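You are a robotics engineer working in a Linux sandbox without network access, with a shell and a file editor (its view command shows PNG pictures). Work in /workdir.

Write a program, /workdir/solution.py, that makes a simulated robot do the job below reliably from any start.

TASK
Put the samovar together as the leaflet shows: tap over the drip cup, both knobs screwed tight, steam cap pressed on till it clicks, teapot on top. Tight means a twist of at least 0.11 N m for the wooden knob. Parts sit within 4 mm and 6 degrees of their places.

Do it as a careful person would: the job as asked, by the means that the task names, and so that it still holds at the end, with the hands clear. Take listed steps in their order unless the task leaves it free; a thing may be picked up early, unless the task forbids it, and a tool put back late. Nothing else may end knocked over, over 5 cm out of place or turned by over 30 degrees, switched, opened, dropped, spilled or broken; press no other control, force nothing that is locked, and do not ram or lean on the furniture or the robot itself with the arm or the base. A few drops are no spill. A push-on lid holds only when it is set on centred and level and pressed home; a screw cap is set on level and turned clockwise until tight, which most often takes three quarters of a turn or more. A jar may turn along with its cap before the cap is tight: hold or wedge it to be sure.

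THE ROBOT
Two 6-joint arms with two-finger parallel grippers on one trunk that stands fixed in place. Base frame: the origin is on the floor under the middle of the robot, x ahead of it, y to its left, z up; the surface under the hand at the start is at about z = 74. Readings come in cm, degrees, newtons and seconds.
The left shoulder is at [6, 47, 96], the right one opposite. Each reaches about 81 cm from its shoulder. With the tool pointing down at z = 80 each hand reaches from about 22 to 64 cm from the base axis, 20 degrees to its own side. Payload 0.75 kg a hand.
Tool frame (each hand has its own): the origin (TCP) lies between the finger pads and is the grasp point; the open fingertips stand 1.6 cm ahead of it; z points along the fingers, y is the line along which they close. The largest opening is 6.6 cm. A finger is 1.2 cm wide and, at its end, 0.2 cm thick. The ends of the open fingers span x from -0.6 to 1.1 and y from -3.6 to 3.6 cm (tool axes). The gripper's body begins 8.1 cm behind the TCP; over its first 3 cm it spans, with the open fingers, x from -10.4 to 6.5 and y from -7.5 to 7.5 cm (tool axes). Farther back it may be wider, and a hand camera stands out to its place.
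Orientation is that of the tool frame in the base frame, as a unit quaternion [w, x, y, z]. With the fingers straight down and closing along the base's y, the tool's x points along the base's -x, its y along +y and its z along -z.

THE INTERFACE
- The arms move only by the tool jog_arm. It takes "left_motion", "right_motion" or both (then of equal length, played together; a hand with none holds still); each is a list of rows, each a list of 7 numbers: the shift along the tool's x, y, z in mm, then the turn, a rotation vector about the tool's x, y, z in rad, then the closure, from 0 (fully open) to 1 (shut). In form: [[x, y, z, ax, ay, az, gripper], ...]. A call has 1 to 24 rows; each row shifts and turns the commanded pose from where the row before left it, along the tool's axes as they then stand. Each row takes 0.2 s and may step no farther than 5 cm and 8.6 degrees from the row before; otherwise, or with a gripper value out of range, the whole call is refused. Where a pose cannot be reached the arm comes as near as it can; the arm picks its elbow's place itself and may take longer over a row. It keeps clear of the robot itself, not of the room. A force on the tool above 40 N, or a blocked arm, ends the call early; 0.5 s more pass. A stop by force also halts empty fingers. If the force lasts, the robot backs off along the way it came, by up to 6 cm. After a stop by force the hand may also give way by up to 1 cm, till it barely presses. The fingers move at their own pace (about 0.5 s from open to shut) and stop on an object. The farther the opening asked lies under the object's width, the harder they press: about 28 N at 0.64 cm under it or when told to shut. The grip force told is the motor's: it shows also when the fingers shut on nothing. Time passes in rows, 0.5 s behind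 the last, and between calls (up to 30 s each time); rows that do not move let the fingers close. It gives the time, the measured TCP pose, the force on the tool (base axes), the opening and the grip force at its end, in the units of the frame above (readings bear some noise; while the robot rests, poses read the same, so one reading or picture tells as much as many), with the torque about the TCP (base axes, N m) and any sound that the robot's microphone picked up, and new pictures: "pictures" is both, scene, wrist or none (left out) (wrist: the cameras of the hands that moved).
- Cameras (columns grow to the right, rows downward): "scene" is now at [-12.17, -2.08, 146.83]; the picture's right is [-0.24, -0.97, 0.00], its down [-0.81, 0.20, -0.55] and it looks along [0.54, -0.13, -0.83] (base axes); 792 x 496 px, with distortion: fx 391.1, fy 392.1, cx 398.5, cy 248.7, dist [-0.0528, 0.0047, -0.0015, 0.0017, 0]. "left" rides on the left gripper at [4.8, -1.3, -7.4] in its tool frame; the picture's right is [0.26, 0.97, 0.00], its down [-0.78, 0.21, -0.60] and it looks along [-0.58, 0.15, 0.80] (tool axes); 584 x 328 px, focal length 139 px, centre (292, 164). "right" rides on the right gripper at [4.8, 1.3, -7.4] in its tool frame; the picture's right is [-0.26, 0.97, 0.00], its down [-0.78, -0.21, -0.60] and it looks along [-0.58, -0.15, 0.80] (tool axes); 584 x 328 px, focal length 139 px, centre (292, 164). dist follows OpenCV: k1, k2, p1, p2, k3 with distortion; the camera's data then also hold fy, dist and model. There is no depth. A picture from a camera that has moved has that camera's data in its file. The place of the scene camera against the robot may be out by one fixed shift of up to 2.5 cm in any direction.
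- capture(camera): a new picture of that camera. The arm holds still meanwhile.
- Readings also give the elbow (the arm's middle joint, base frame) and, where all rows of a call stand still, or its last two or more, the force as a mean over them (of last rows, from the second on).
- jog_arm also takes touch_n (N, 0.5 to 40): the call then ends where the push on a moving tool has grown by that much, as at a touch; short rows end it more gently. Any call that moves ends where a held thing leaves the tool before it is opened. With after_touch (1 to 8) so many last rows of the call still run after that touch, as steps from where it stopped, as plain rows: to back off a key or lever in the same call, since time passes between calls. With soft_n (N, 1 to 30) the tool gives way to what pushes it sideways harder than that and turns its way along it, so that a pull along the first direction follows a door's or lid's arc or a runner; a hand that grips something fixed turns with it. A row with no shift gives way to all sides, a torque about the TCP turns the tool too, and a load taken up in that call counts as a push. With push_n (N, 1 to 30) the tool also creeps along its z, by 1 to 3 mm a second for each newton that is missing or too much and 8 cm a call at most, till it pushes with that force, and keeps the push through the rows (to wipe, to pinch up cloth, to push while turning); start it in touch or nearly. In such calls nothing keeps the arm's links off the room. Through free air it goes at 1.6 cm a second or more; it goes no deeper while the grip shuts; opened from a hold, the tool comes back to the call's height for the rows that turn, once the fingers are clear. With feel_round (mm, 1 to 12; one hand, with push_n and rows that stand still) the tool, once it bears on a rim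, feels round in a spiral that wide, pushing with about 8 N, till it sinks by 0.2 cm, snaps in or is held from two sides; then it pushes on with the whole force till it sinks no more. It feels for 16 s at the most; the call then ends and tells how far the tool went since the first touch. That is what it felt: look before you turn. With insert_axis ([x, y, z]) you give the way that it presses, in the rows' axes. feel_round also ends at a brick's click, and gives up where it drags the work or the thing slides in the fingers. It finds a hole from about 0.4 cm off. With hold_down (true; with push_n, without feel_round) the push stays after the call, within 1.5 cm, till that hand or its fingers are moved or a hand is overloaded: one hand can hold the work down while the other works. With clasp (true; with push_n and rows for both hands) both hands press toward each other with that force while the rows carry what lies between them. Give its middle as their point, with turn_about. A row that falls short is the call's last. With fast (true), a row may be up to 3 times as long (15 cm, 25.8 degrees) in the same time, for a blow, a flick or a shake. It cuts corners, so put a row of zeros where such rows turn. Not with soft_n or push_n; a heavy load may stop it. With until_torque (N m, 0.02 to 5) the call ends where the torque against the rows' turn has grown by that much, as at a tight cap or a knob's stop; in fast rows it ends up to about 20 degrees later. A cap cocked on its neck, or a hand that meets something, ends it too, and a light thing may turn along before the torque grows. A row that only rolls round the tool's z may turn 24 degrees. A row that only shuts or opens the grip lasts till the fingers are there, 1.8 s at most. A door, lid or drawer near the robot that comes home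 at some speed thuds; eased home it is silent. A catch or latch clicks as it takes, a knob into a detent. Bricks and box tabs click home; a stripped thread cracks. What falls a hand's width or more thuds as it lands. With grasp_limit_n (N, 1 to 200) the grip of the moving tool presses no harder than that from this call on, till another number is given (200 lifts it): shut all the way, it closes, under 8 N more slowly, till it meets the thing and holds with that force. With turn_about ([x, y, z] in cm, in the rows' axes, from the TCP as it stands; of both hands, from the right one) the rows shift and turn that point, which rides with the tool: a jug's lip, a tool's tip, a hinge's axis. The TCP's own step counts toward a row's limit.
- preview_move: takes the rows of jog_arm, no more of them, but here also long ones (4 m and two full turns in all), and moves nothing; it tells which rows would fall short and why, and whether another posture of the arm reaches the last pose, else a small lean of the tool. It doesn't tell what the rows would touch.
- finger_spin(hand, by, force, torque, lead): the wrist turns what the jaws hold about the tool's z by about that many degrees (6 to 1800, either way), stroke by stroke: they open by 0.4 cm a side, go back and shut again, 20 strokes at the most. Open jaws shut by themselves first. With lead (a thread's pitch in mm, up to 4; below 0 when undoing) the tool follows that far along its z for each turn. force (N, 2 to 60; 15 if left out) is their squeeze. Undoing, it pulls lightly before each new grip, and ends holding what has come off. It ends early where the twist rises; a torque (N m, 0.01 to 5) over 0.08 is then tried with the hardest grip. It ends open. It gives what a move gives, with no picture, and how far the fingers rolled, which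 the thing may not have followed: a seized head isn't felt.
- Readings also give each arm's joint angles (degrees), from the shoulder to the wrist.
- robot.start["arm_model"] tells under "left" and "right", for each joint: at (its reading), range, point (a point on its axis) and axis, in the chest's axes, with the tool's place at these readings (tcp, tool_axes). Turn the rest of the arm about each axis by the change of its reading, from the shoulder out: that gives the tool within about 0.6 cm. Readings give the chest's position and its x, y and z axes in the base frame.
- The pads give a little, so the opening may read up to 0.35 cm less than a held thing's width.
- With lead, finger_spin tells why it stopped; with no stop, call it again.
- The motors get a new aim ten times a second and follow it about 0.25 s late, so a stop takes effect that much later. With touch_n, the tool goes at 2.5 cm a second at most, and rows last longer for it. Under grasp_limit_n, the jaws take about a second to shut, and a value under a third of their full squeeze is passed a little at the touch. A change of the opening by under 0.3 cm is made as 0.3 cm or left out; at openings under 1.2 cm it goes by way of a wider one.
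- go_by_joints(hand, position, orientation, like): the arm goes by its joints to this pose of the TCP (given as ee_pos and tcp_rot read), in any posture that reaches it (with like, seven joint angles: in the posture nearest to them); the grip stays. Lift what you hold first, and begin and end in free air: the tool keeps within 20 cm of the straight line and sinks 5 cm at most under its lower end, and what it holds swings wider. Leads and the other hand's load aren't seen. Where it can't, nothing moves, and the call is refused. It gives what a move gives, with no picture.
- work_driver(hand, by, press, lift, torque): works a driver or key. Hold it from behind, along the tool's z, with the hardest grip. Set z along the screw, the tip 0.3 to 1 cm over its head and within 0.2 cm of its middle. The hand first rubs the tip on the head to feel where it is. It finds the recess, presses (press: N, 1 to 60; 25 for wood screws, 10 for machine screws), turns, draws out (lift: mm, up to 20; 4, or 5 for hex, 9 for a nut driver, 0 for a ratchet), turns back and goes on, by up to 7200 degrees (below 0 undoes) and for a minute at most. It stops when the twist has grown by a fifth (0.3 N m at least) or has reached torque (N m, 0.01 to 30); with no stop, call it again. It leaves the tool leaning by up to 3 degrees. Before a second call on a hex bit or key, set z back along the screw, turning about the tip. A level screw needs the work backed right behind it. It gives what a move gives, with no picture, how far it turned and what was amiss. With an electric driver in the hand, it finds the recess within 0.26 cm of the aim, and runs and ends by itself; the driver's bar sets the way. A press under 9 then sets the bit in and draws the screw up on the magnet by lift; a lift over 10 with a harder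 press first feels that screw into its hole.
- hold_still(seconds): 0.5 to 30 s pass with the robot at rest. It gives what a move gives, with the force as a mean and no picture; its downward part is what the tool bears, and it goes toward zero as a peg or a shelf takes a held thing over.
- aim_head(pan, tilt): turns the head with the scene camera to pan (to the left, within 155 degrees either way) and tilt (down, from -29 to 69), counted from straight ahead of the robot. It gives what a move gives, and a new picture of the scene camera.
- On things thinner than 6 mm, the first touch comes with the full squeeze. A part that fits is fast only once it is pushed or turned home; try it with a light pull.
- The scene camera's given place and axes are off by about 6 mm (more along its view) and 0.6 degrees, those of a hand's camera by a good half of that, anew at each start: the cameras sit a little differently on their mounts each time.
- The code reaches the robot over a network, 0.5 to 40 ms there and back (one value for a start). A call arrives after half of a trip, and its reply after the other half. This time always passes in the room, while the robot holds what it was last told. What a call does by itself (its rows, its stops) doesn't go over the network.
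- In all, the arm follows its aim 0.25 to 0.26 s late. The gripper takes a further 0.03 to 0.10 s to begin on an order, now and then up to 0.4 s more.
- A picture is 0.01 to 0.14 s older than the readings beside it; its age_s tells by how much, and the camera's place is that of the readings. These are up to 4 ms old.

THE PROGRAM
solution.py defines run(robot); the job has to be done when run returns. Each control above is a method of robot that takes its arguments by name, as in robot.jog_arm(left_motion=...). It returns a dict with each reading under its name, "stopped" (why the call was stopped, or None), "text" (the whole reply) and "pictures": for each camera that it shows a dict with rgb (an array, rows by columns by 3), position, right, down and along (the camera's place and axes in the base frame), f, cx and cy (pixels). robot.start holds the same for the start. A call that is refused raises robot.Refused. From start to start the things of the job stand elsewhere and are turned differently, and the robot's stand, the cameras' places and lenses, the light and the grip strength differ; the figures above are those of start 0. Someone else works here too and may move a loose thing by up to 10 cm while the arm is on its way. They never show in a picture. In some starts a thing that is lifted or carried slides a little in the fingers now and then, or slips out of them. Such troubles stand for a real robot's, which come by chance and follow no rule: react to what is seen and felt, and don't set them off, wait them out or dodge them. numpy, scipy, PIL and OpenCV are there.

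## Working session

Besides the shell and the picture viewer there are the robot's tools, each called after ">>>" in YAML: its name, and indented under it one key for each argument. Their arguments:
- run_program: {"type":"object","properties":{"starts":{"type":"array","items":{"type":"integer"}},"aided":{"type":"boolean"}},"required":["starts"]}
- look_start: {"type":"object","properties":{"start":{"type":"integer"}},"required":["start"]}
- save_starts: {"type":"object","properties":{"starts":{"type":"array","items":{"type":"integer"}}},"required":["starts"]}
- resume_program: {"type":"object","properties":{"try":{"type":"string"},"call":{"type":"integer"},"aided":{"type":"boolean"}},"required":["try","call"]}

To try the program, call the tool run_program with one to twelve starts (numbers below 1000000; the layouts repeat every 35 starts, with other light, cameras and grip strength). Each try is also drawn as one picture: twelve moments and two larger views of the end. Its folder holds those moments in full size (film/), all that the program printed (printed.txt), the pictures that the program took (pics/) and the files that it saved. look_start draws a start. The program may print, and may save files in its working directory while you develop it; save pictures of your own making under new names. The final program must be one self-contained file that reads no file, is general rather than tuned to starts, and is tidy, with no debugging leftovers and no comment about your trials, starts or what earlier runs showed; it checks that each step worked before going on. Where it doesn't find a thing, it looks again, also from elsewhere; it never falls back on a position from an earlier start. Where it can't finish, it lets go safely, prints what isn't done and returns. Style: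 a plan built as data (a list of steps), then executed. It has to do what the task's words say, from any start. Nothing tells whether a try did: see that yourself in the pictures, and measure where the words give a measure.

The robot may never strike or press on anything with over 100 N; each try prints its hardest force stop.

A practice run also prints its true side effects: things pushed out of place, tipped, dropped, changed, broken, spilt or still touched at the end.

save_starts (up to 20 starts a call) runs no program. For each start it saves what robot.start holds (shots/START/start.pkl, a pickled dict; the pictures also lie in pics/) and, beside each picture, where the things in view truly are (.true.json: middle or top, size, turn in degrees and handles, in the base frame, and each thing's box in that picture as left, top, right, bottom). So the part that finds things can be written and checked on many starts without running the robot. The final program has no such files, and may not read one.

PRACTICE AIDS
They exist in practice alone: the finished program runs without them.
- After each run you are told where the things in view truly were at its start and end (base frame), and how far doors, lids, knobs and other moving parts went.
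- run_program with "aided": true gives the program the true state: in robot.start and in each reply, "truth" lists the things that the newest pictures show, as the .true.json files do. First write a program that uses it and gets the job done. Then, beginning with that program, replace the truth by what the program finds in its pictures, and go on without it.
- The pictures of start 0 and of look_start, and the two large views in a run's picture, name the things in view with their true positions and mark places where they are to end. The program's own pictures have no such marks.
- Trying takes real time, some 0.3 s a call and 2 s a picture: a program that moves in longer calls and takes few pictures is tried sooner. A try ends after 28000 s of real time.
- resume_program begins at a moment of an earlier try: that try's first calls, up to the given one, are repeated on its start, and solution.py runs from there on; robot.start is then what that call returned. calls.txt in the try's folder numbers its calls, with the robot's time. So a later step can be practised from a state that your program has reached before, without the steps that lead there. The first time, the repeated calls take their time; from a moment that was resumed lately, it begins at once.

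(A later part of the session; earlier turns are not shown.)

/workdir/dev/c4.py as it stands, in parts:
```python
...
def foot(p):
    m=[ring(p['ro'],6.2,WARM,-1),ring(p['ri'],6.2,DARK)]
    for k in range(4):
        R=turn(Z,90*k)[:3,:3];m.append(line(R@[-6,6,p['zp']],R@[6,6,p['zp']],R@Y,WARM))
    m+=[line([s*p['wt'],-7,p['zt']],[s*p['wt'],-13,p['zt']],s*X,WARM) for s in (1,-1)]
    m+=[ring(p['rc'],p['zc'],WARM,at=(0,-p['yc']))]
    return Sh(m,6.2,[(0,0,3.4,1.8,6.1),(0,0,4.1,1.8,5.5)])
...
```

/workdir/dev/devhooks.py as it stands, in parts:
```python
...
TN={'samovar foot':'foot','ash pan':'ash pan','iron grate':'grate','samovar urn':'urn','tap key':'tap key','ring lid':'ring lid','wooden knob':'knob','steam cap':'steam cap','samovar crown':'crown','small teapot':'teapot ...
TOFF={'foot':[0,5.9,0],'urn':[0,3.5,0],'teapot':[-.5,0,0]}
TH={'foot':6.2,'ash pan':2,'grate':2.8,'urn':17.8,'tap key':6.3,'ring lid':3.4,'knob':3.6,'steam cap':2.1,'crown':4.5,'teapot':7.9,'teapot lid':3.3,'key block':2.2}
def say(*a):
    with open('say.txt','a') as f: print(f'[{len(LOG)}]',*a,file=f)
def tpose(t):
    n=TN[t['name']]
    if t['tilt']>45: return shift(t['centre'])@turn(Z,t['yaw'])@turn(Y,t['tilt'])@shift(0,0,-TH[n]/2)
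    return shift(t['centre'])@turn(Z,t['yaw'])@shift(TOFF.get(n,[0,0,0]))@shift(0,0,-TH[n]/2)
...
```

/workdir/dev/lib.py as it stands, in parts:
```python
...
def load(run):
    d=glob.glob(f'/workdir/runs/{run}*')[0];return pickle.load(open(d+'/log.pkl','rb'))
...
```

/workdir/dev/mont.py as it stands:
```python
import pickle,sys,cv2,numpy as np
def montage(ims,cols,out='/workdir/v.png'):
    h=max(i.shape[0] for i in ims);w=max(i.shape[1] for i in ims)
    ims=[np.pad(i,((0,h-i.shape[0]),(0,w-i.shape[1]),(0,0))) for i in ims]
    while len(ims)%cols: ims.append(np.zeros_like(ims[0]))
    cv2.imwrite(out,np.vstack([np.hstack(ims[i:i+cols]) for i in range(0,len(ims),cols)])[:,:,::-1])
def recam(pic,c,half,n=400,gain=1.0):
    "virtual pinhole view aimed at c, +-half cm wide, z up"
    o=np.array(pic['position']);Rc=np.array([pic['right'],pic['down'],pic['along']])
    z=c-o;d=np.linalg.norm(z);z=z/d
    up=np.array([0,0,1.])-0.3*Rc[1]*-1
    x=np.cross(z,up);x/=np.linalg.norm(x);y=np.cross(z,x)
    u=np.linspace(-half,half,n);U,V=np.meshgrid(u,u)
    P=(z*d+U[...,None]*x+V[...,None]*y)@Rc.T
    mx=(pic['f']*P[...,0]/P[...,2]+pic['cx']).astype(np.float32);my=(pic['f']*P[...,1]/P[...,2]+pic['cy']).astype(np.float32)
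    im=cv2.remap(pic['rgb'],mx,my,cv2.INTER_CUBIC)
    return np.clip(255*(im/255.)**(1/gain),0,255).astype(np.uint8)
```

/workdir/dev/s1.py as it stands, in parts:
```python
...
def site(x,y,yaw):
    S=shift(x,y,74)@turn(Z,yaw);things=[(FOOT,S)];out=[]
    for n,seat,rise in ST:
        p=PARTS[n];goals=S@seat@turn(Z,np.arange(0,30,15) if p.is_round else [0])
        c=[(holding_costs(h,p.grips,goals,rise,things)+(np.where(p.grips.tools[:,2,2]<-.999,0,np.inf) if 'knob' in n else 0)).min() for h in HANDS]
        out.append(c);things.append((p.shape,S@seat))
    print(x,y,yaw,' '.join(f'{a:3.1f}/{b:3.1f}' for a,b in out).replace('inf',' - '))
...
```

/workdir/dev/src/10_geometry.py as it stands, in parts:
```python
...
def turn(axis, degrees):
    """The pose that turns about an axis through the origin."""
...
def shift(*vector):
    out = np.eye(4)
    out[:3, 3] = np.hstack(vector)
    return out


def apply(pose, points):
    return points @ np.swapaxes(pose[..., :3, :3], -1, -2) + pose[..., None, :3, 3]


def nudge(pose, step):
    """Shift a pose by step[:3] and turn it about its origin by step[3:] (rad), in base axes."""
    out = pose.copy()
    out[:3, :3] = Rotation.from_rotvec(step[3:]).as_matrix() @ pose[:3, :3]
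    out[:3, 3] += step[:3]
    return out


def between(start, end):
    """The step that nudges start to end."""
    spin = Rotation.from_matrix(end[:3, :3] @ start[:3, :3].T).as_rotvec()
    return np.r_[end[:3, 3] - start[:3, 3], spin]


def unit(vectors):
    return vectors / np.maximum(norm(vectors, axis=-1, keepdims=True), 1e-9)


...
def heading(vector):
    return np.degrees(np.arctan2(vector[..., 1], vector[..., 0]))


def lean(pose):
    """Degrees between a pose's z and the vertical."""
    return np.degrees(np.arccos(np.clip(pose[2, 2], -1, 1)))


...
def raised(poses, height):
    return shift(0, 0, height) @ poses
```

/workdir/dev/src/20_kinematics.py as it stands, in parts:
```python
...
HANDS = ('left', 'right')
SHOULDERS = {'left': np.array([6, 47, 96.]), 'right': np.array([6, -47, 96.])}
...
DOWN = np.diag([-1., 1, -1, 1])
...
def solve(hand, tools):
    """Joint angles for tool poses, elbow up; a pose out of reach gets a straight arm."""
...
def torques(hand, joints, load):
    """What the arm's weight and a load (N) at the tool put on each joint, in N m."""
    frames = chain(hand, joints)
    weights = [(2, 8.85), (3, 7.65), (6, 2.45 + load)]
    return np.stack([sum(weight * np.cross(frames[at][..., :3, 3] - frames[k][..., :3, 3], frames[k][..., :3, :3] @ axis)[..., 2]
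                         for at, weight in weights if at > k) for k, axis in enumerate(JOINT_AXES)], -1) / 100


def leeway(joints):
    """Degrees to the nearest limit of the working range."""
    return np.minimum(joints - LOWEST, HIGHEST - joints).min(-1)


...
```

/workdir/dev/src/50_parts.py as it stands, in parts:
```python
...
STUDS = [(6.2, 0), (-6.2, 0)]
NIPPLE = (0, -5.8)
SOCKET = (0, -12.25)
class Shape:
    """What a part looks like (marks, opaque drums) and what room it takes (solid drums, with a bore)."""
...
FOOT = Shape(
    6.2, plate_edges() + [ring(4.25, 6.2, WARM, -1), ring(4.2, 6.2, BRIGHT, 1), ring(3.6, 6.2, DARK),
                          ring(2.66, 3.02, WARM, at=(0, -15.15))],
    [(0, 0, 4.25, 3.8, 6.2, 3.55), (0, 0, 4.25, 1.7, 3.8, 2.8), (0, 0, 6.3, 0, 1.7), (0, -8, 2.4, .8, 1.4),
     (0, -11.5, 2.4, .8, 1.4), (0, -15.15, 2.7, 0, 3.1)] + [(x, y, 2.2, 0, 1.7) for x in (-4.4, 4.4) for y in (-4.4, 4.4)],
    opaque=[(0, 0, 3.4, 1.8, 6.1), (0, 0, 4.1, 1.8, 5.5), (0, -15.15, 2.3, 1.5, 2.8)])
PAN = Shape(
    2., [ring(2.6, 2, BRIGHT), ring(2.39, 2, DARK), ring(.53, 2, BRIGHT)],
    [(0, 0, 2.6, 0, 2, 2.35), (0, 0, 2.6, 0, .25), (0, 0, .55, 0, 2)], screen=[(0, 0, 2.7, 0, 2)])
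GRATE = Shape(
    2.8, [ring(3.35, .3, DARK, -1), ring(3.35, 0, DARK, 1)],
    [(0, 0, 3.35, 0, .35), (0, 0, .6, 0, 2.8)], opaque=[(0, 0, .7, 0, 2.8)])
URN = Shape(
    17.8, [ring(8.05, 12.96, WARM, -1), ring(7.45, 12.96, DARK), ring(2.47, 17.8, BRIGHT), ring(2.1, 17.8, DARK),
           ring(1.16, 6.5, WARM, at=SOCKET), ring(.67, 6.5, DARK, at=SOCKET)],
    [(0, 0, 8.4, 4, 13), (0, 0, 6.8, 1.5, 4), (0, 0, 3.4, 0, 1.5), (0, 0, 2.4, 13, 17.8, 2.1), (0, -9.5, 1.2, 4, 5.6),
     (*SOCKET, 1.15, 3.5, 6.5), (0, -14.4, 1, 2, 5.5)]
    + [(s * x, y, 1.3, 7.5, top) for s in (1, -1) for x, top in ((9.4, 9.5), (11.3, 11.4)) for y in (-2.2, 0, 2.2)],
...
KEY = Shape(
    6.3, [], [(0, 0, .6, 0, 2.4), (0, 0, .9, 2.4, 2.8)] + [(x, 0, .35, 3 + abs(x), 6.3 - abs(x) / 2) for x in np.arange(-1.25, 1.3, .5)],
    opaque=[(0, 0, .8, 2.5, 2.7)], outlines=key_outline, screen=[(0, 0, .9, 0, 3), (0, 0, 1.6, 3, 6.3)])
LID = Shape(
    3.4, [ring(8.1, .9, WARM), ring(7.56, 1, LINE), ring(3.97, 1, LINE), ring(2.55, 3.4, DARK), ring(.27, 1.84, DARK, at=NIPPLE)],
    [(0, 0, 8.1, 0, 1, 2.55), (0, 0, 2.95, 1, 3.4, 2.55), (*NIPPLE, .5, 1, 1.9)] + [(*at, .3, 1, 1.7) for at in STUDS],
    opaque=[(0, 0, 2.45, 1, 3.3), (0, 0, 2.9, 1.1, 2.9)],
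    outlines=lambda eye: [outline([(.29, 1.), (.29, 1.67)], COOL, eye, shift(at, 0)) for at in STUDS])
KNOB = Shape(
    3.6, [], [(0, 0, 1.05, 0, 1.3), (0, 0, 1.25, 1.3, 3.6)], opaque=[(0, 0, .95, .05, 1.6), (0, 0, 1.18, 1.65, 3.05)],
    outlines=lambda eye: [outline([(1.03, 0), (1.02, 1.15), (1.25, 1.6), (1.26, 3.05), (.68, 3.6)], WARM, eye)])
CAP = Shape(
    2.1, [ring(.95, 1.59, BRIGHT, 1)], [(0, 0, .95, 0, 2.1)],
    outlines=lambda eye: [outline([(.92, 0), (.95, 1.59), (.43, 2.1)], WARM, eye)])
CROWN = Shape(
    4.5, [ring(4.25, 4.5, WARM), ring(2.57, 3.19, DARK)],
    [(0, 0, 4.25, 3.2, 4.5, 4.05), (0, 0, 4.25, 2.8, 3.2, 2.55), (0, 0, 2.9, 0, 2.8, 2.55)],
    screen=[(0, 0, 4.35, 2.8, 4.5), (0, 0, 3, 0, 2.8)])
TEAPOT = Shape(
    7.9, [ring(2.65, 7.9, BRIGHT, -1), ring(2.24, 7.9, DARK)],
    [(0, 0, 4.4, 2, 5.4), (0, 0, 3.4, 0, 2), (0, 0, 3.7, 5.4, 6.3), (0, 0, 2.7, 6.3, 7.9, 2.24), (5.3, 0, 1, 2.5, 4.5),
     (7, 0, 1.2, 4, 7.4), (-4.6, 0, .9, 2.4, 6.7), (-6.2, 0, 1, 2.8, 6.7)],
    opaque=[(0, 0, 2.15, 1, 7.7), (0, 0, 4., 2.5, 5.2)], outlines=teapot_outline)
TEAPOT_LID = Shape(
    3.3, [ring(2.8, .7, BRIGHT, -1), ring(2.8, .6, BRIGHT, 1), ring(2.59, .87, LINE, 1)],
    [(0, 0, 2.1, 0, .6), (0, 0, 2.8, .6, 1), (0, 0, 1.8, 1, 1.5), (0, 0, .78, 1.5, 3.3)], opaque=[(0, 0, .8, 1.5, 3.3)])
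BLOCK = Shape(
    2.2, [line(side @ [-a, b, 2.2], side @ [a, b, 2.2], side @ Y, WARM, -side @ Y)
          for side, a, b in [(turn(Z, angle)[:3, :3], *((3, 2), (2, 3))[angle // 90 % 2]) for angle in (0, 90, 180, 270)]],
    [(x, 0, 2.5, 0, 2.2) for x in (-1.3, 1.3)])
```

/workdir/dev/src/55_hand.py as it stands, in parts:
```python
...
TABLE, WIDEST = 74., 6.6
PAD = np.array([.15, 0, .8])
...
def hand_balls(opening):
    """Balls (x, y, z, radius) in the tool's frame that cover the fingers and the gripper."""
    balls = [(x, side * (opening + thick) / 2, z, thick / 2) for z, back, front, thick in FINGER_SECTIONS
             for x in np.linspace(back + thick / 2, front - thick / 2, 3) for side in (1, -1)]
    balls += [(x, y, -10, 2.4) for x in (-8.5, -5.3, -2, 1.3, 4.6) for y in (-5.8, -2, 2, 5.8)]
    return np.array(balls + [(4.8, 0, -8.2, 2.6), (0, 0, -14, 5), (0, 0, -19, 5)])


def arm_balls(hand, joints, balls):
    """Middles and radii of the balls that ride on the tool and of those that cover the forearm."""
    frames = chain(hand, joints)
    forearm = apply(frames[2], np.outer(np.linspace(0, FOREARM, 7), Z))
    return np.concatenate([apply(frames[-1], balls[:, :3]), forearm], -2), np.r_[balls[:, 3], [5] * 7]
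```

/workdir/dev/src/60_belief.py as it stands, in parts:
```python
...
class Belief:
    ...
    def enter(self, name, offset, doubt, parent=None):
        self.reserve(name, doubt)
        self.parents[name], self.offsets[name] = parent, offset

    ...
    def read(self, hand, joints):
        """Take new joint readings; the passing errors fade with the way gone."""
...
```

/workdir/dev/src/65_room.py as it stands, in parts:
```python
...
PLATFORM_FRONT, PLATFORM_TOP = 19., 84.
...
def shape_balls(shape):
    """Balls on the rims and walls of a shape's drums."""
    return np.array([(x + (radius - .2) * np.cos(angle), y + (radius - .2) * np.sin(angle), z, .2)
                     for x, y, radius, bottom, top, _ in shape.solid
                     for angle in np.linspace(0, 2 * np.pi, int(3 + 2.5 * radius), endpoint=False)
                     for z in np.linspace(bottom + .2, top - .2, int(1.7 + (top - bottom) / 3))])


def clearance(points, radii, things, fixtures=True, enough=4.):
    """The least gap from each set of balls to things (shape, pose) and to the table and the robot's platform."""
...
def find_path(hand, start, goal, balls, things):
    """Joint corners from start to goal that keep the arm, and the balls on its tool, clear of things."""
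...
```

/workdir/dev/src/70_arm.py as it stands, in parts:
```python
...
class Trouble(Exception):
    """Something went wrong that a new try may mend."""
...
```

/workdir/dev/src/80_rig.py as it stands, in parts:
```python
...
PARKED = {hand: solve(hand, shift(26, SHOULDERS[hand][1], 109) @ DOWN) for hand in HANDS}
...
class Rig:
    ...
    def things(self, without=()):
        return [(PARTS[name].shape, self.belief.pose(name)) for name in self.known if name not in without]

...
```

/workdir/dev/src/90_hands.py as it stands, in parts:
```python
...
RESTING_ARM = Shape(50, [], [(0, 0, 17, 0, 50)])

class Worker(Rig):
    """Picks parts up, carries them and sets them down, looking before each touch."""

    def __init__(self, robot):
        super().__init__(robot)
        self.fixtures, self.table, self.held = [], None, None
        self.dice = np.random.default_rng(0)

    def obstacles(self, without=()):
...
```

View /workdir/runs/018_start2/film.png

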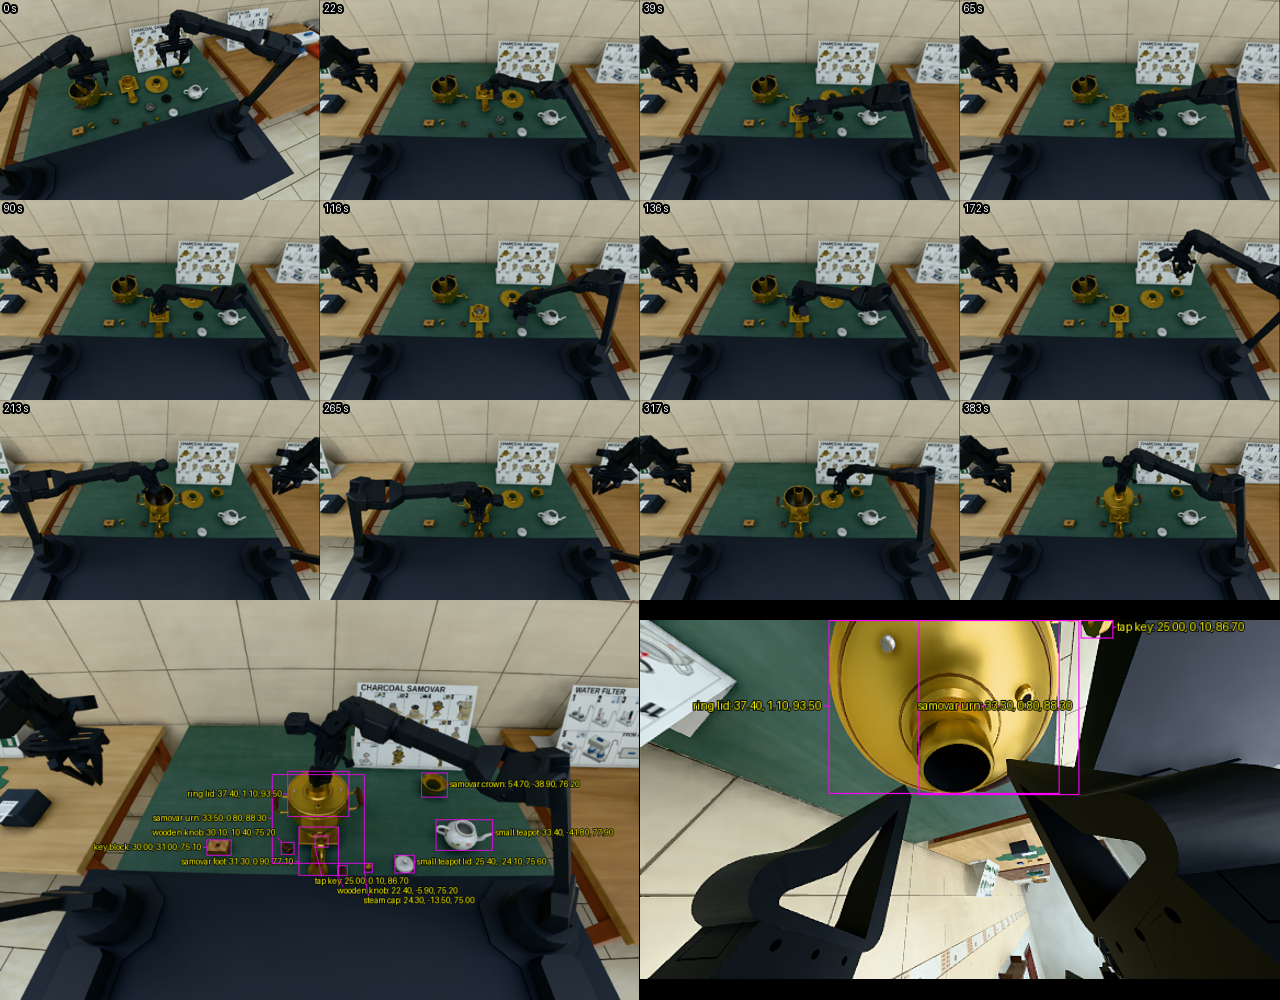

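```bash
cd /workdir/dev
sed -i "s/'urn':\[0,3.5,0\]/'urn':[0,3.8,0]/" devhooks.py
cat > src/75_grips.py <<'E'
# ---------------------------------------------------------------- grips

Grips = namedtuple('Grips', 'tools width opening rise load')
Part = namedtuple('Part', 'shape grips is_round')


def grips(shape, points, width, opening, azimuths=range(0, 360, 15), tilts=(0, 10, 20, 30, 42), load=0., pad=PAD):
    """Tool poses in a part's frame that put the pads level on both sides of a point, and clear the part."""
    tilts = sorted({sign * tilt for tilt in tilts for sign in (1, -1)})
    tools = np.array([turn(Z, azimuth) @ shift(point) @ turn(Y, tilt) @ DOWN @ shift(-pad)
                      for point in points for azimuth in azimuths for tilt in tilts])
    balls = hand_balls(opening)
    tools = tools[clearance(apply(tools, balls[:, :3]), balls[:, 3], [(shape, np.eye(4))], False) > .02]
    return Grips(tools, width, opening, shape.height - points[0][2] + 3.5, load)


def across(shape, z, width, opening, **options):
    return grips(shape, [(0, 0, z)], width, opening, **options)


def on_wall(shape, radius, z, width, opening, **options):
    return grips(shape, [(0, radius, z), (0, -radius, z)], width, opening, **options)


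KNOB_PART = Part(KNOB, [across(KNOB, 2.3, 2.5, 4.4, tilts=(0, 15, 35, 45, 55, 70, 90), pad=PAD * Z)], True)
PARTS = {
    'foot': Part(FOOT, [on_wall(FOOT, 3.9, 5.1, .65, 2.6, load=3.)], False),
    'ash pan': Part(PAN, [across(PAN, 1.4, 1.1, 2.4, tilts=(0, 8, 16)), across(PAN, 1.3, 5.2, WIDEST)], True),
    'grate': Part(GRATE, [across(GRATE, 1.7, 1.2, 3., load=.8)], True),
    'urn': Part(URN, [across(URN, 15.8, 4.8, WIDEST, tilts=(0, 10, 20, 30, 40, 50), load=6.8)], False),
    'tap key': Part(KEY, [across(KEY, 4.6, .54, 2.8, azimuths=(0, 180))], False),
    'ring lid': Part(LID, [across(LID, 2.25, 5.9, WIDEST, load=2.)], False),
    'first knob': KNOB_PART,
    'second knob': KNOB_PART,
    'steam cap': Part(CAP, [across(CAP, 1.2, 1.9, 3.8)], True),
    'crown': Part(CROWN, [on_wall(CROWN, 4.15, 4.3, .25, 2., load=.8)], True),
    'teapot': Part(TEAPOT, [across(TEAPOT, 7.8, 5.3, WIDEST, load=1.5)], False),
    'teapot lid': Part(TEAPOT_LID, [across(TEAPOT_LID, 2.5, 1.56, 3.4)], True),
    'key block': Part(BLOCK, [], False),
}
E
cat > src/78_plan.py <<'E'
# ---------------------------------------------------------------- the plan
# Each step: a part, what it goes onto, its seat there, how it may be turned, how deep it sinks
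# from the first touch to the seat, and how it is left there.

Step = namedtuple('Step', 'part onto seat turns depth finish')
ANY_TURN = tuple(range(0, 360, 15))

PLAN = [
    Step('foot', None, (0, 0, 0), (0,), 0., 'slide'),
    Step('ash pan', 'foot', (0, 0, 2.2), ANY_TURN, 4., 'rest'),
    Step('grate', 'foot', (0, 0, 4.4), ANY_TURN, 1.8, 'rest'),
    Step('urn', 'foot', (0, 0, 5.4), (0,), .8, 'rest'),
    Step('tap key', 'urn', (*SOCKET, 4.15), (0, 180), 2.35, 'drop'),
    Step('ring lid', 'urn', (0, 0, 12.4), (0,), 5., 'rest'),
    Step('first knob', 'ring lid', (*STUDS[0], 1.), ANY_TURN, .7, 'screw'),
    Step('second knob', 'ring lid', (*STUDS[1], 1.), ANY_TURN, .7, 'screw'),
    Step('steam cap', 'ring lid', (*NIPPLE, 1.), ANY_TURN, .85, 'press'),
    Step('crown', 'ring lid', (0, 0, 3.4), ANY_TURN, 2., 'rest'),
    Step('teapot', 'crown', (0, 0, 3.19), (0,), 1.3, 'rest'),
    Step('teapot lid', 'teapot', (0, 0, 7.3), ANY_TURN, .6, 'rest'),
]
STEPS = {step.part: step for step in PLAN}
E
cat > src/85_planner.py <<'E'
# ---------------------------------------------------------------- planner

Leg = namedtuple('Leg', 'cost hand grips grip goal final')
NO_LEG = Leg(np.inf, *[None] * 5)
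RELAY_COST = 4.
MOST_TORQUE = 11.2  # N m with which the shoulder still lifts
STUD_REACH, EASY_REACH = 54., 61.


def reach_costs(hand, tools, rise, load):
    """How awkward it is for an arm to come straight down to each tool pose; inf where it can't."""
    joints = solve(hand, np.array([tools, raised(tools, rise)]))
    slack, tilt = leeway(joints).min(0), np.degrees(np.arccos(np.clip(-tools[..., 2, 2], -1, 1)))
    costs = 2.5 * np.exp(-slack / 7) + .5 * (tilt / 40) ** 2 + .2 * (joints[0, ..., 3] / 45) ** 2
    if load > 3:
        costs += 3 * np.exp((torques(hand, joints[0], load)[..., 1] - MOST_TORQUE) / .4)
    return np.where((slack > 3) & (abs(tools[..., 2, 1]) < .1) & (tilt < 58), costs, np.inf)


def room_costs(hand, tools, rise, opening, things):
    """How tight it is for the open hand to come straight down to each tool pose; inf where it would touch."""
    joints = solve(hand, np.array([raised(tools, height) for height in np.linspace(0, rise, 3)]))
    points, radii = arm_balls(hand, joints, hand_balls(opening))
    gaps = clearance(points, radii, things, False, 2.5).min(0)
    return np.where((gaps > .1) & (clearance(points[0], radii, []) > .1), 3 * np.exp(-gaps / .6), np.inf)


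def holding_costs(name, poses, things, rise=0., limit=400):
    """For each hand and kind of grips, the cost of each grip (column) on a part in each pose (row).

    Only the handiest few are tried for room, and none if things is None.
    """
    tables = []
    for hand, grips in itertools.product(HANDS, PARTS[name].grips):
        tools = poses[:, None] @ grips.tools
        costs = reach_costs(hand, tools, max(rise, grips.rise), grips.load)
        if things is not None:
            ranks = np.argsort(np.argsort(costs, axis=0), axis=0)
            tried = np.isfinite(costs) & (ranks * np.isfinite(costs).any(0).sum() <= limit)
            costs[~tried] = np.inf
            if tried.any():
                costs[tried] += room_costs(hand, tools[tried], max(rise, grips.rise), grips.opening, things)
        tables.append(costs)
    return tables


def joint_costs(tables, others):
    """For each pose of tables, the least cost of a grip that also serves for one pose of others."""
    return np.min([(table + other.min(0)).min(1) for table, other in zip(tables, others)], 0)


def best_leg(name, picks, puts, goals, final, onward=0.):
    legs = []
    for (hand, grips), pick, put in zip(itertools.product(HANDS, PARTS[name].grips), picks, puts):
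        goal, grip = np.unravel_index((pick + put).argmin(), put.shape)
        legs.append(Leg((pick + put).min() + onward, hand, grips, grips.tools[grip], goals[goal], final))
    return min(legs, key=lambda leg: leg.cost)


def slid(start, end, shares):
    step = between(start, end) * [1, 1, 0, 0, 0, 1]
    return np.array([nudge(start, step * share) for share in shares])


def gaps_to(name, poses, things):
    """How near a part would come to things in each of these poses."""
    balls = shape_balls(PARTS[name].shape)
    return clearance(apply(poses, balls[:, :3]), balls[:, 3], things, False)


class Planner(Rig):
    """Chooses where the samovar is built, and how each part gets there."""

    def __init__(self, robot):
        super().__init__(robot)
        self.fixtures, self.table, self.site, self.done = [], None, None, []
        self.dice = np.random.default_rng(0)

    def obstacles(self, without=()):
        return self.things(without) + self.fixtures

    def loose(self):
        return [name for name in STEPS if name not in self.done]

    def seat(self, name):
        """Where a part is to end, reckoned from what is in place under it."""
        step = STEPS[name]
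        if step.onto is None:
            return self.site
        return (self.belief.pose(step.onto) if step.onto in self.done else self.seat(step.onto)) @ shift(step.seat)

    def built(self, name):
        """What will have been added to the samovar when a part's turn comes."""
        earlier = itertools.takewhile(lambda other: other != name, STEPS)
        return [(PARTS[other].shape, self.seat(other)) for other in earlier if other not in self.done]

    def table_margins(self, name, poses):
        """How far inside the table's edges, and ahead of the platform, a part would be in each pose."""
        points = apply(poses, shape_balls(PARTS[name].shape)[:, :3])[..., :2]
        sides = unit(np.roll(self.table, -1, 0) - self.table)
        inward = np.c_[-sides[:, 1], sides[:, 0]]
        margins = (points @ inward.T - (self.table * inward).sum(1)).min(-1)
        return np.minimum(margins, points[..., 0] - PLATFORM_FRONT).min(-1)

    def choose_site(self):
        """The place for the foot at which both studs can be reached from straight above, with the least ado."""
        start = self.belief.pose('foot')
        grid = np.array(list(itertools.product(np.arange(32, 52.), np.arange(-24, 25., 2), range(-165, 166, 15))))
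        sites = turn(Z, heading(start[:3, 0]) + grid[:, 2])
        sites[:, :2, 3], sites[:, 2, 3] = grid[:, :2], TABLE
        shoulders = np.array([SHOULDERS[hand][:2] for hand in HANDS])
        studs = apply(sites, np.c_[STUDS, [0, 0]])[..., None, :2]
        costs = norm(grid[:, :2] - start[:2, 3], axis=1) / 10 + abs(grid[:, 2]) / 25
        costs += np.exp((norm(studs - shoulders, axis=-1).min(-1) - STUD_REACH) / .7).sum(1)
        for name in list(STEPS)[1:]:
            shoulder = shoulders[norm(shoulders - self.belief.pose(name)[:2, 3], axis=1).argmin()]
            excess = norm(grid[:, :2] - shoulder, axis=1) - EASY_REACH + 4 * (name == 'urn')
            costs += np.clip(excess / 2, 0, RELAY_COST) * (3 if name == 'urn' else 1)
        costs[self.table_margins('foot', sites) < 1.2] = np.inf
        best = np.argsort(costs)[:300]
        paths = np.array([slid(start, site, np.linspace(.1, 1, 8)) for site in sites[best]])
        costs = costs[best] + 30 * (self.table_margins('foot', paths).min(1) < .3)
        for name, (shape, pose) in zip(self.known + [None] * len(self.fixtures), self.obstacles()):
            if name != 'foot':
                swept = gaps_to('foot', paths, [(shape, pose)]).min(1) < 1.5
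                covered = norm(sites[best, :2, 3] - pose[:2, 3], axis=1) < 13 + shape.radius
                weight = {'urn': 4, 'tap key': 2.5, 'ring lid': 2}.get(name, 1) if name in STEPS else 20
                costs += RELAY_COST * weight * (swept | covered & (name not in ('ash pan', 'grate', 'urn')))
        self.site = sites[best[costs.argmin()]]

    def spots(self, name, keep_clear):
        """Free places on the table for a part, standing upright or as it rests now."""
        pose = self.belief.pose(name)
        rests = np.array([shift(0, 0, TABLE)] + [shift(-pose[:2, 3], 0) @ pose] * int(lean(pose) > 30))
        places = self.dice.uniform((23, -58, -180), (62, 58, 180), (1200, 3))
        poses = turn(Z, places[:, 2]) @ rests[np.arange(len(places)) % len(rests)]
        poses[:, :2, 3] = places[:, :2]
        free = gaps_to(name, poses, self.obstacles([name]) + keep_clear) > 2.5
        return poses[free & (self.table_margins(name, poses) > 2.5)][:120]

    def next_leg(self, name, without=(), keep_clear=None):
        """The first leg of the cheapest way to a part's seat; with keep_clear, one that leads aside for now."""
        step, around = STEPS[name], self.obstacles([name, *without])
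        goals = self.seat(name) @ turn(Z, step.turns)
        picks = holding_costs(name, self.belief.pose(name)[None], around)
        later = self.built(name)
        puts = holding_costs(name, goals, later + (around if keep_clear is None else self.obstacles(self.loose())), step.depth + 2.5)
        if step.finish == 'screw':
            puts = [np.where(PARTS[name].grips[0].tools[:, 2, 2] < -.999, put, np.inf) for put in puts]
        legs = [best_leg(name, picks, puts, goals, True) if keep_clear is None else NO_LEG]
        if legs[0].cost > RELAY_COST + 2 and np.isfinite(joint_costs(picks, picks)).any():
            spots = self.spots(name, later + (keep_clear or []))
            rough = holding_costs(name, spots, None)
            detours = 15 + norm(spots[:, :2, 3] - goals[0, :2, 3], axis=1) / 5
            for k in np.argsort(joint_costs(rough, picks) + np.minimum(joint_costs(rough, puts), detours))[:14]:
                there = holding_costs(name, spots[k, None], around + later)
                onward = RELAY_COST + min(detours[k], joint_costs(there, puts)[0])
                legs.append(best_leg(name, picks, there, spots[k, None], False, onward))
        return min(legs, key=lambda leg: leg.cost)

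    def slide_leg(self, name, goal, without=()):
        """The leg that slides a part as far toward a goal as one grip allows."""
        start, around = self.belief.pose(name), self.obstacles([name, *without])
        for share in (1, .7, .5, .3):
            path = slid(start, goal, np.linspace(0, share, 5))
            worst = [table.max(0, keepdims=True) for table in holding_costs(name, path, around, limit=2000)]
            leg = best_leg(name, worst, worst, path[-1:], share == 1)
            if leg.cost < 12:
                break
        return leg

    def hindered(self, name, path):
        """The loose parts that a part would touch on its path, or put out of reach at its end."""
        added = [(PARTS[name].shape, path[-1])]
        for other in self.loose():
            pose = self.belief.pose(other)
            if other != name and norm(path[:, :2, 3] - pose[:2, 3], axis=1).min() < 40:
                picks = holding_costs(other, pose[None], added)
                if gaps_to(name, path, [(PARTS[other].shape, pose)]).min() < 1.2 or joint_costs(picks, picks)[0] > 9:
                    yield other

    def blocker(self, name, plan):
        """A loose part that has to go before plan(without) finds a leg for this one."""
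        here = self.belief.pose(name)[:3, 3]
        others = sorted(set(self.loose()) - {name, 'foot'},
                        key=lambda other: norm(self.belief.pose(other)[:3, 3] - here) - PARTS[other].shape.radius)
        for count, other in enumerate(others, 1):
            if np.isfinite(plan(others[:count]).cost):
                return other
        raise Trouble(f'no way to take hold of the {name}')
E
cat > src/95_job.py <<'E'
# ---------------------------------------------------------------- the job

ELBOW_ROOM = Shape(20, [], [(0, 0, 13, 0, 20)])


class Builder(Worker):
    """Carries out the steps of the plan."""

    def unblocked(self, name, plan, keep_clear, depth=0):
        """A leg from plan, after moving aside whatever leaves no room for it."""
        for _ in range(4):
            leg = plan(())
            if np.isfinite(leg.cost):
                say('LEG', name, leg.hand, f'cost {leg.cost:.1f}', leg.final, self.belief.pose(name)[:3, 3], '->', leg.goal[:3, 3], f'yaw {heading(leg.goal[:3, 0]):.0f} lean {lean(leg.goal):.0f} tilt {180 - lean(leg.goal @ leg.grip):.0f}')  #dev
                return leg
            if depth < 2:
                self.move_aside(self.blocker(name, plan), keep_clear + [(ELBOW_ROOM, shift(self.belief.pose(name)[:2, 3], TABLE))], depth + 1)
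        raise Trouble(f'no room to take hold of the {name}')

    def move_aside(self, name, keep_clear, depth=0):
        self.carry(name, self.unblocked(name, lambda without: self.next_leg(name, without, keep_clear), keep_clear, depth))

    def make_room(self, name, path):
        """Move aside the parts that are in the way of this one."""
        keep_clear = [(PARTS[name].shape, pose) for pose in path]
        for _ in STEPS:
            other = next(self.hindered(name, path), None)
            if other is None:
                return keep_clear
            self.move_aside(other, keep_clear)
        raise Trouble(f'no room for the {name}')

    def slide(self, name, goal):
        for _ in range(6):
            keep_clear = self.make_room(name, slid(self.belief.pose(name), goal, np.linspace(0, 1, 16)))
            leg = self.unblocked(name, lambda without: self.slide_leg(name, goal, without), keep_clear)
            self.drag(name, leg)
            if leg.final:
                return
        raise Trouble(f'the {name} does not follow')

    def bring(self, name):
        """Bring a part to its seat, setting it down on the way as often as needed."""
        keep_clear = self.make_room(name, self.seat(name)[None])
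        for _ in range(4):
            leg = self.unblocked(name, lambda without: self.next_leg(name, without), keep_clear)
            self.carry(name, leg)
            if leg.final:
                return
        raise Trouble(f'no way leads the {name} to its seat')

    def do(self, step):
        if step.finish == 'slide':
            self.choose_site()
            self.slide(step.part, self.site)
        else:
            self.bring(step.part)
        self.done.append(step.part)
E
cat > paper.py <<'E'
exec(open('lib.py').read())
import json,time
class Fake:
    def __init__(s,n): s.start=pickle.load(open(f'/workdir/shots/{n}/start.pkl','rb'))
def truth(n):
    T=[]
    for c in ('scene','left','right'):
        for t in json.load(open(f'/workdir/shots/{n}/pics/000_{c}.true.json'))['things']:
            if not any(t['name']==u['name'] and t['centre']==u['centre'] for u in T): T.append(t)
    return T
class Paper(Builder):
    def move(s,name,leg,kind):
        t=180-lean(leg.goal@leg.grip);t0=180-lean(s.belief.pose(name)@leg.grip)
        s.log.append(f"{name.split()[-1] if 'lid' not in name else name[0]+'lid'}{kind if not leg.final or kind=='~' else ''}:{leg.hand[0]}{leg.cost:.0f}")
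        st=STEPS[name];h=leg.hand;bal=hand_balls(leg.grips.opening);own=shape_balls(PARTS[name].shape)
        a=solve(h,raised(s.belief.pose(name)@leg.grip,leg.grips.rise+1));b=solve(h,raised(s.belief.pose(name)@leg.grip,3));c=solve(h,raised(leg.goal@leg.grip,(st.depth if leg.final else 0)+2.5));d=solve(h,raised(leg.goal@leg.grip,leg.grips.rise))
        ex=[(RESTING_ARM, shift(20, -SHOULDERS[h][1], 100))]
        if PATHS and find_path(h,PARKED[h],a,bal,s.obstacles()+ex) is None: s.log.append('NOPATH1')
        if PATHS and kind!='~' and find_path(h,b,c,np.vstack([hand_balls(leg.grips.width),np.c_[apply(inv(leg.grip),own[:,:3]),own[:,3]]]),s.obstacles([name])+ex) is None: s.log.append('NOPATH2')
        s.belief.enter(name,s.seat(name) if leg.final and PARTS[name].is_round else leg.goal,np.eye(6))
        if PATHS and find_path(h,d,PARKED[h],bal,s.obstacles()+ex) is None: s.log.append('NOPATH3')
    def carry(s,name,leg): s.move(name,leg,'*')
    def drag(s,name,leg): s.move(name,leg,'~')
PATHS='p' in sys.argv
for n in [int(a) for a in sys.argv[1:] if a!='p'] or range(35):
    t0=time.time();w=Paper(Fake(n));w.log=[];k=0
    for t in truth(n):
        m=TN.get(t['name'])
        if m=='knob': m=('first knob','second knob')[k];k+=1
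        if m: w.belief.enter(m,tpose(t),np.eye(6));w.known.append(m)
        elif t['name']=='leaflet': w.fixtures.append((Shape(27,[],[(x,0,9.6,0,27) for x in np.arange(-14,15,4)]),shift(t['centre'][:2],74)@turn(Z,t['yaw'])))
    x=w.belief.pose('key block')[0,3]-11 if 'key block' in w.known else 25
    if not w.fixtures: w.fixtures.append((Shape(27,[],[(u,0,9.6,0,27) for u in np.arange(-14,15,4)]),shift(x+58,-22,74)@turn(Z,-90)))
    w.table=np.array([[x,-62],[90,-62],[90,62],[x,62]],float);f=w.belief.pose('foot')
    try:
        for st in PLAN: w.do(st)
        res='OK'
    except Trouble as e: res='FAIL '+str(e)
    print(n,res,f'front{x:.0f} foot{f[:2,3].round()}{heading(f[:3,0]):.0f} site{w.site[:2,3]}{heading(w.site[:3,0]):.0f}',f'{time.time()-t0:.0f}s',len(w.log),' '.join(w.log),flush=True)
E
sed -i 's/^class Worker(Rig):/class Worker(Planner):/' src/90_hands.py
export OMP_NUM_THREADS=1 OPENBLAS_NUM_THREADS=1; (python3 paper.py $(seq 0 2 34) > /tmp/p0 2>&1 & python3 paper.py $(seq 1 2 34) > /tmp/p1 2>&1; wait); sort -n /tmp/p0 /tmp/p1 | cut -c1-330
```

```text
                                                          ~~~~~~~~~~~~~^^^^^^^^^^^^^^^^^^^^^^^^^^^
                                                          ~~~~~~~~~~~~~^^^^^^^^^^^^^^^^^^^^^^^^^^^
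                                               ~~~~~~~~~~~~~^^^^^^^^^^^^^^^^^^
                                               ~~~~~~~~~~~~~^^^^^^^^^^^^^^^^^^
                     ~~~~~~~~~~~~~~^^^^^^^^^^^^^^^^^^^^^^^^^^^^^^^^^^^^^^^^^^^^^^^^^^^^^^^^^^^^^^^^^^^^^^^^^^^^^^^^^^^
                     ~~~~~~~~~~~~~~^^^^^^^^^^^^^^^^^^^^^^^^^^^^^^^^^^^^^^^^^^^^^^^^^^^^^^^^^^^^^^^^^^^^^^^^^^^^^^^^^^^
                    ~~~~^^^^
                    ~~~~^^^^
               ~~~~~~~~~~~~~~~~~~~~^^^^^^^^^^^^^^^^^^^^^^^^^^^^^^^^^^^^
               ~~~~~~~~~~~~~~~~~~~~^^^^^^^^^^^^^^^^^^^^^^^^^^^^^^^^^^^^
    for st in PLAN: w.do(st)
    for st in PLAN: w.do(st)
    keep_clear = self.make_room(name, self.seat(name)[None])
    keep_clear = self.make_room(name, slid(self.belief.pose(name), goal, np.linspace(0, 1, 16)))
    leg = plan(())
    leg = plan(())
    return all(cv2.pointPolygonTest(self.table, tuple(point[:2]), True) > margin for point in apply(pose, balls[:, :3])[::3])
    return all(cv2.pointPolygonTest(self.table, tuple(point[:2]), True) > margin for point in apply(pose, balls[:, :3])[::3])
    return all(cv2.pointPolygonTest(self.table, tuple(point[:2]), True) > margin for point in apply(pose, balls[:, :3])[::3])
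    return all(cv2.pointPolygonTest(self.table, tuple(point[:2]), True) > margin for point in apply(pose, balls[:, :3])[::3])
    return np.array([pose for pose in poses if self.on_table(shape, pose, 1.5)][:200]).reshape(-1, 4, 4)
    return np.array([pose for pose in poses if self.on_table(shape, pose, 1.5)][:200]).reshape(-1, 4, 4)
    self.bring(step.part)
    self.carry(name, self.unblocked(name, lambda without: self.next_leg(name, without, keep_clear), keep_clear, depth))
    self.carry(name, self.unblocked(name, lambda without: self.next_leg(name, without, keep_clear), keep_clear, depth))
    self.carry(name, self.unblocked(name, lambda without: self.next_leg(name, without, keep_clear), keep_clear, depth))
    self.carry(name, self.unblocked(name, lambda without: self.next_leg(name, without, keep_clear), keep_clear, depth))
    self.move_aside(other, keep_clear)
    self.move_aside(other, keep_clear)
    self.slide(step.part, self.site)
    spots = self.spots(name, later + (keep_clear or []))
    spots = self.spots(name, later + (keep_clear or []))
    ~~~~~~~~~~^^^^^^^^^^^
    ~~~~~~~~~~^^^^^^^^^^^^^^^^^^^^^^
    ~~~~~~~~~~~~~~~^^^^^^^^^^^^^^^^^^^
    ~~~~~~~~~~~~~~~^^^^^^^^^^^^^^^^^^^
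  File "/workdir/dev/paper.py", line 36, in <module>
  File "/workdir/dev/paper.py", line 36, in <module>
  File "/workdir/dev/src/85_planner.py", line 152, in next_leg
  File "/workdir/dev/src/85_planner.py", line 152, in next_leg
  File "/workdir/dev/src/90_hands.py", line 169, in <genexpr>
  File "/workdir/dev/src/90_hands.py", line 169, in <genexpr>
  File "/workdir/dev/src/90_hands.py", line 169, in on_table
  File "/workdir/dev/src/90_hands.py", line 169, in on_table
  File "/workdir/dev/src/90_hands.py", line 179, in spots
  File "/workdir/dev/src/90_hands.py", line 179, in spots
  File "/workdir/dev/src/95_job.py", line 12, in unblocked
  File "/workdir/dev/src/95_job.py", line 12, in unblocked
  File "/workdir/dev/src/95_job.py", line 21, in <lambda>
  File "/workdir/dev/src/95_job.py", line 21, in <lambda>
  File "/workdir/dev/src/95_job.py", line 21, in move_aside
  File "/workdir/dev/src/95_job.py", line 21, in move_aside
  File "/workdir/dev/src/95_job.py", line 30, in make_room
  File "/workdir/dev/src/95_job.py", line 30, in make_room
  File "/workdir/dev/src/95_job.py", line 35, in slide
  File "/workdir/dev/src/95_job.py", line 44, in bring
  File "/workdir/dev/src/95_job.py", line 55, in do
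  File "/workdir/dev/src/95_job.py", line 57, in do
Traceback (most recent call last):
Traceback (most recent call last):
cv2.error: OpenCV(4.12.0) /io/opencv/modules/imgproc/src/geometry.cpp:105: error: (-215:Assertion failed) total >= 0 && (depth == CV_32S || depth == CV_32F) in function 'pointPolygonTest'
cv2.error: OpenCV(4.12.0) /io/opencv/modules/imgproc/src/geometry.cpp:105: error: (-215:Assertion failed) total >= 0 && (depth == CV_32S || depth == CV_32F) in function 'pointPolygonTest'
```

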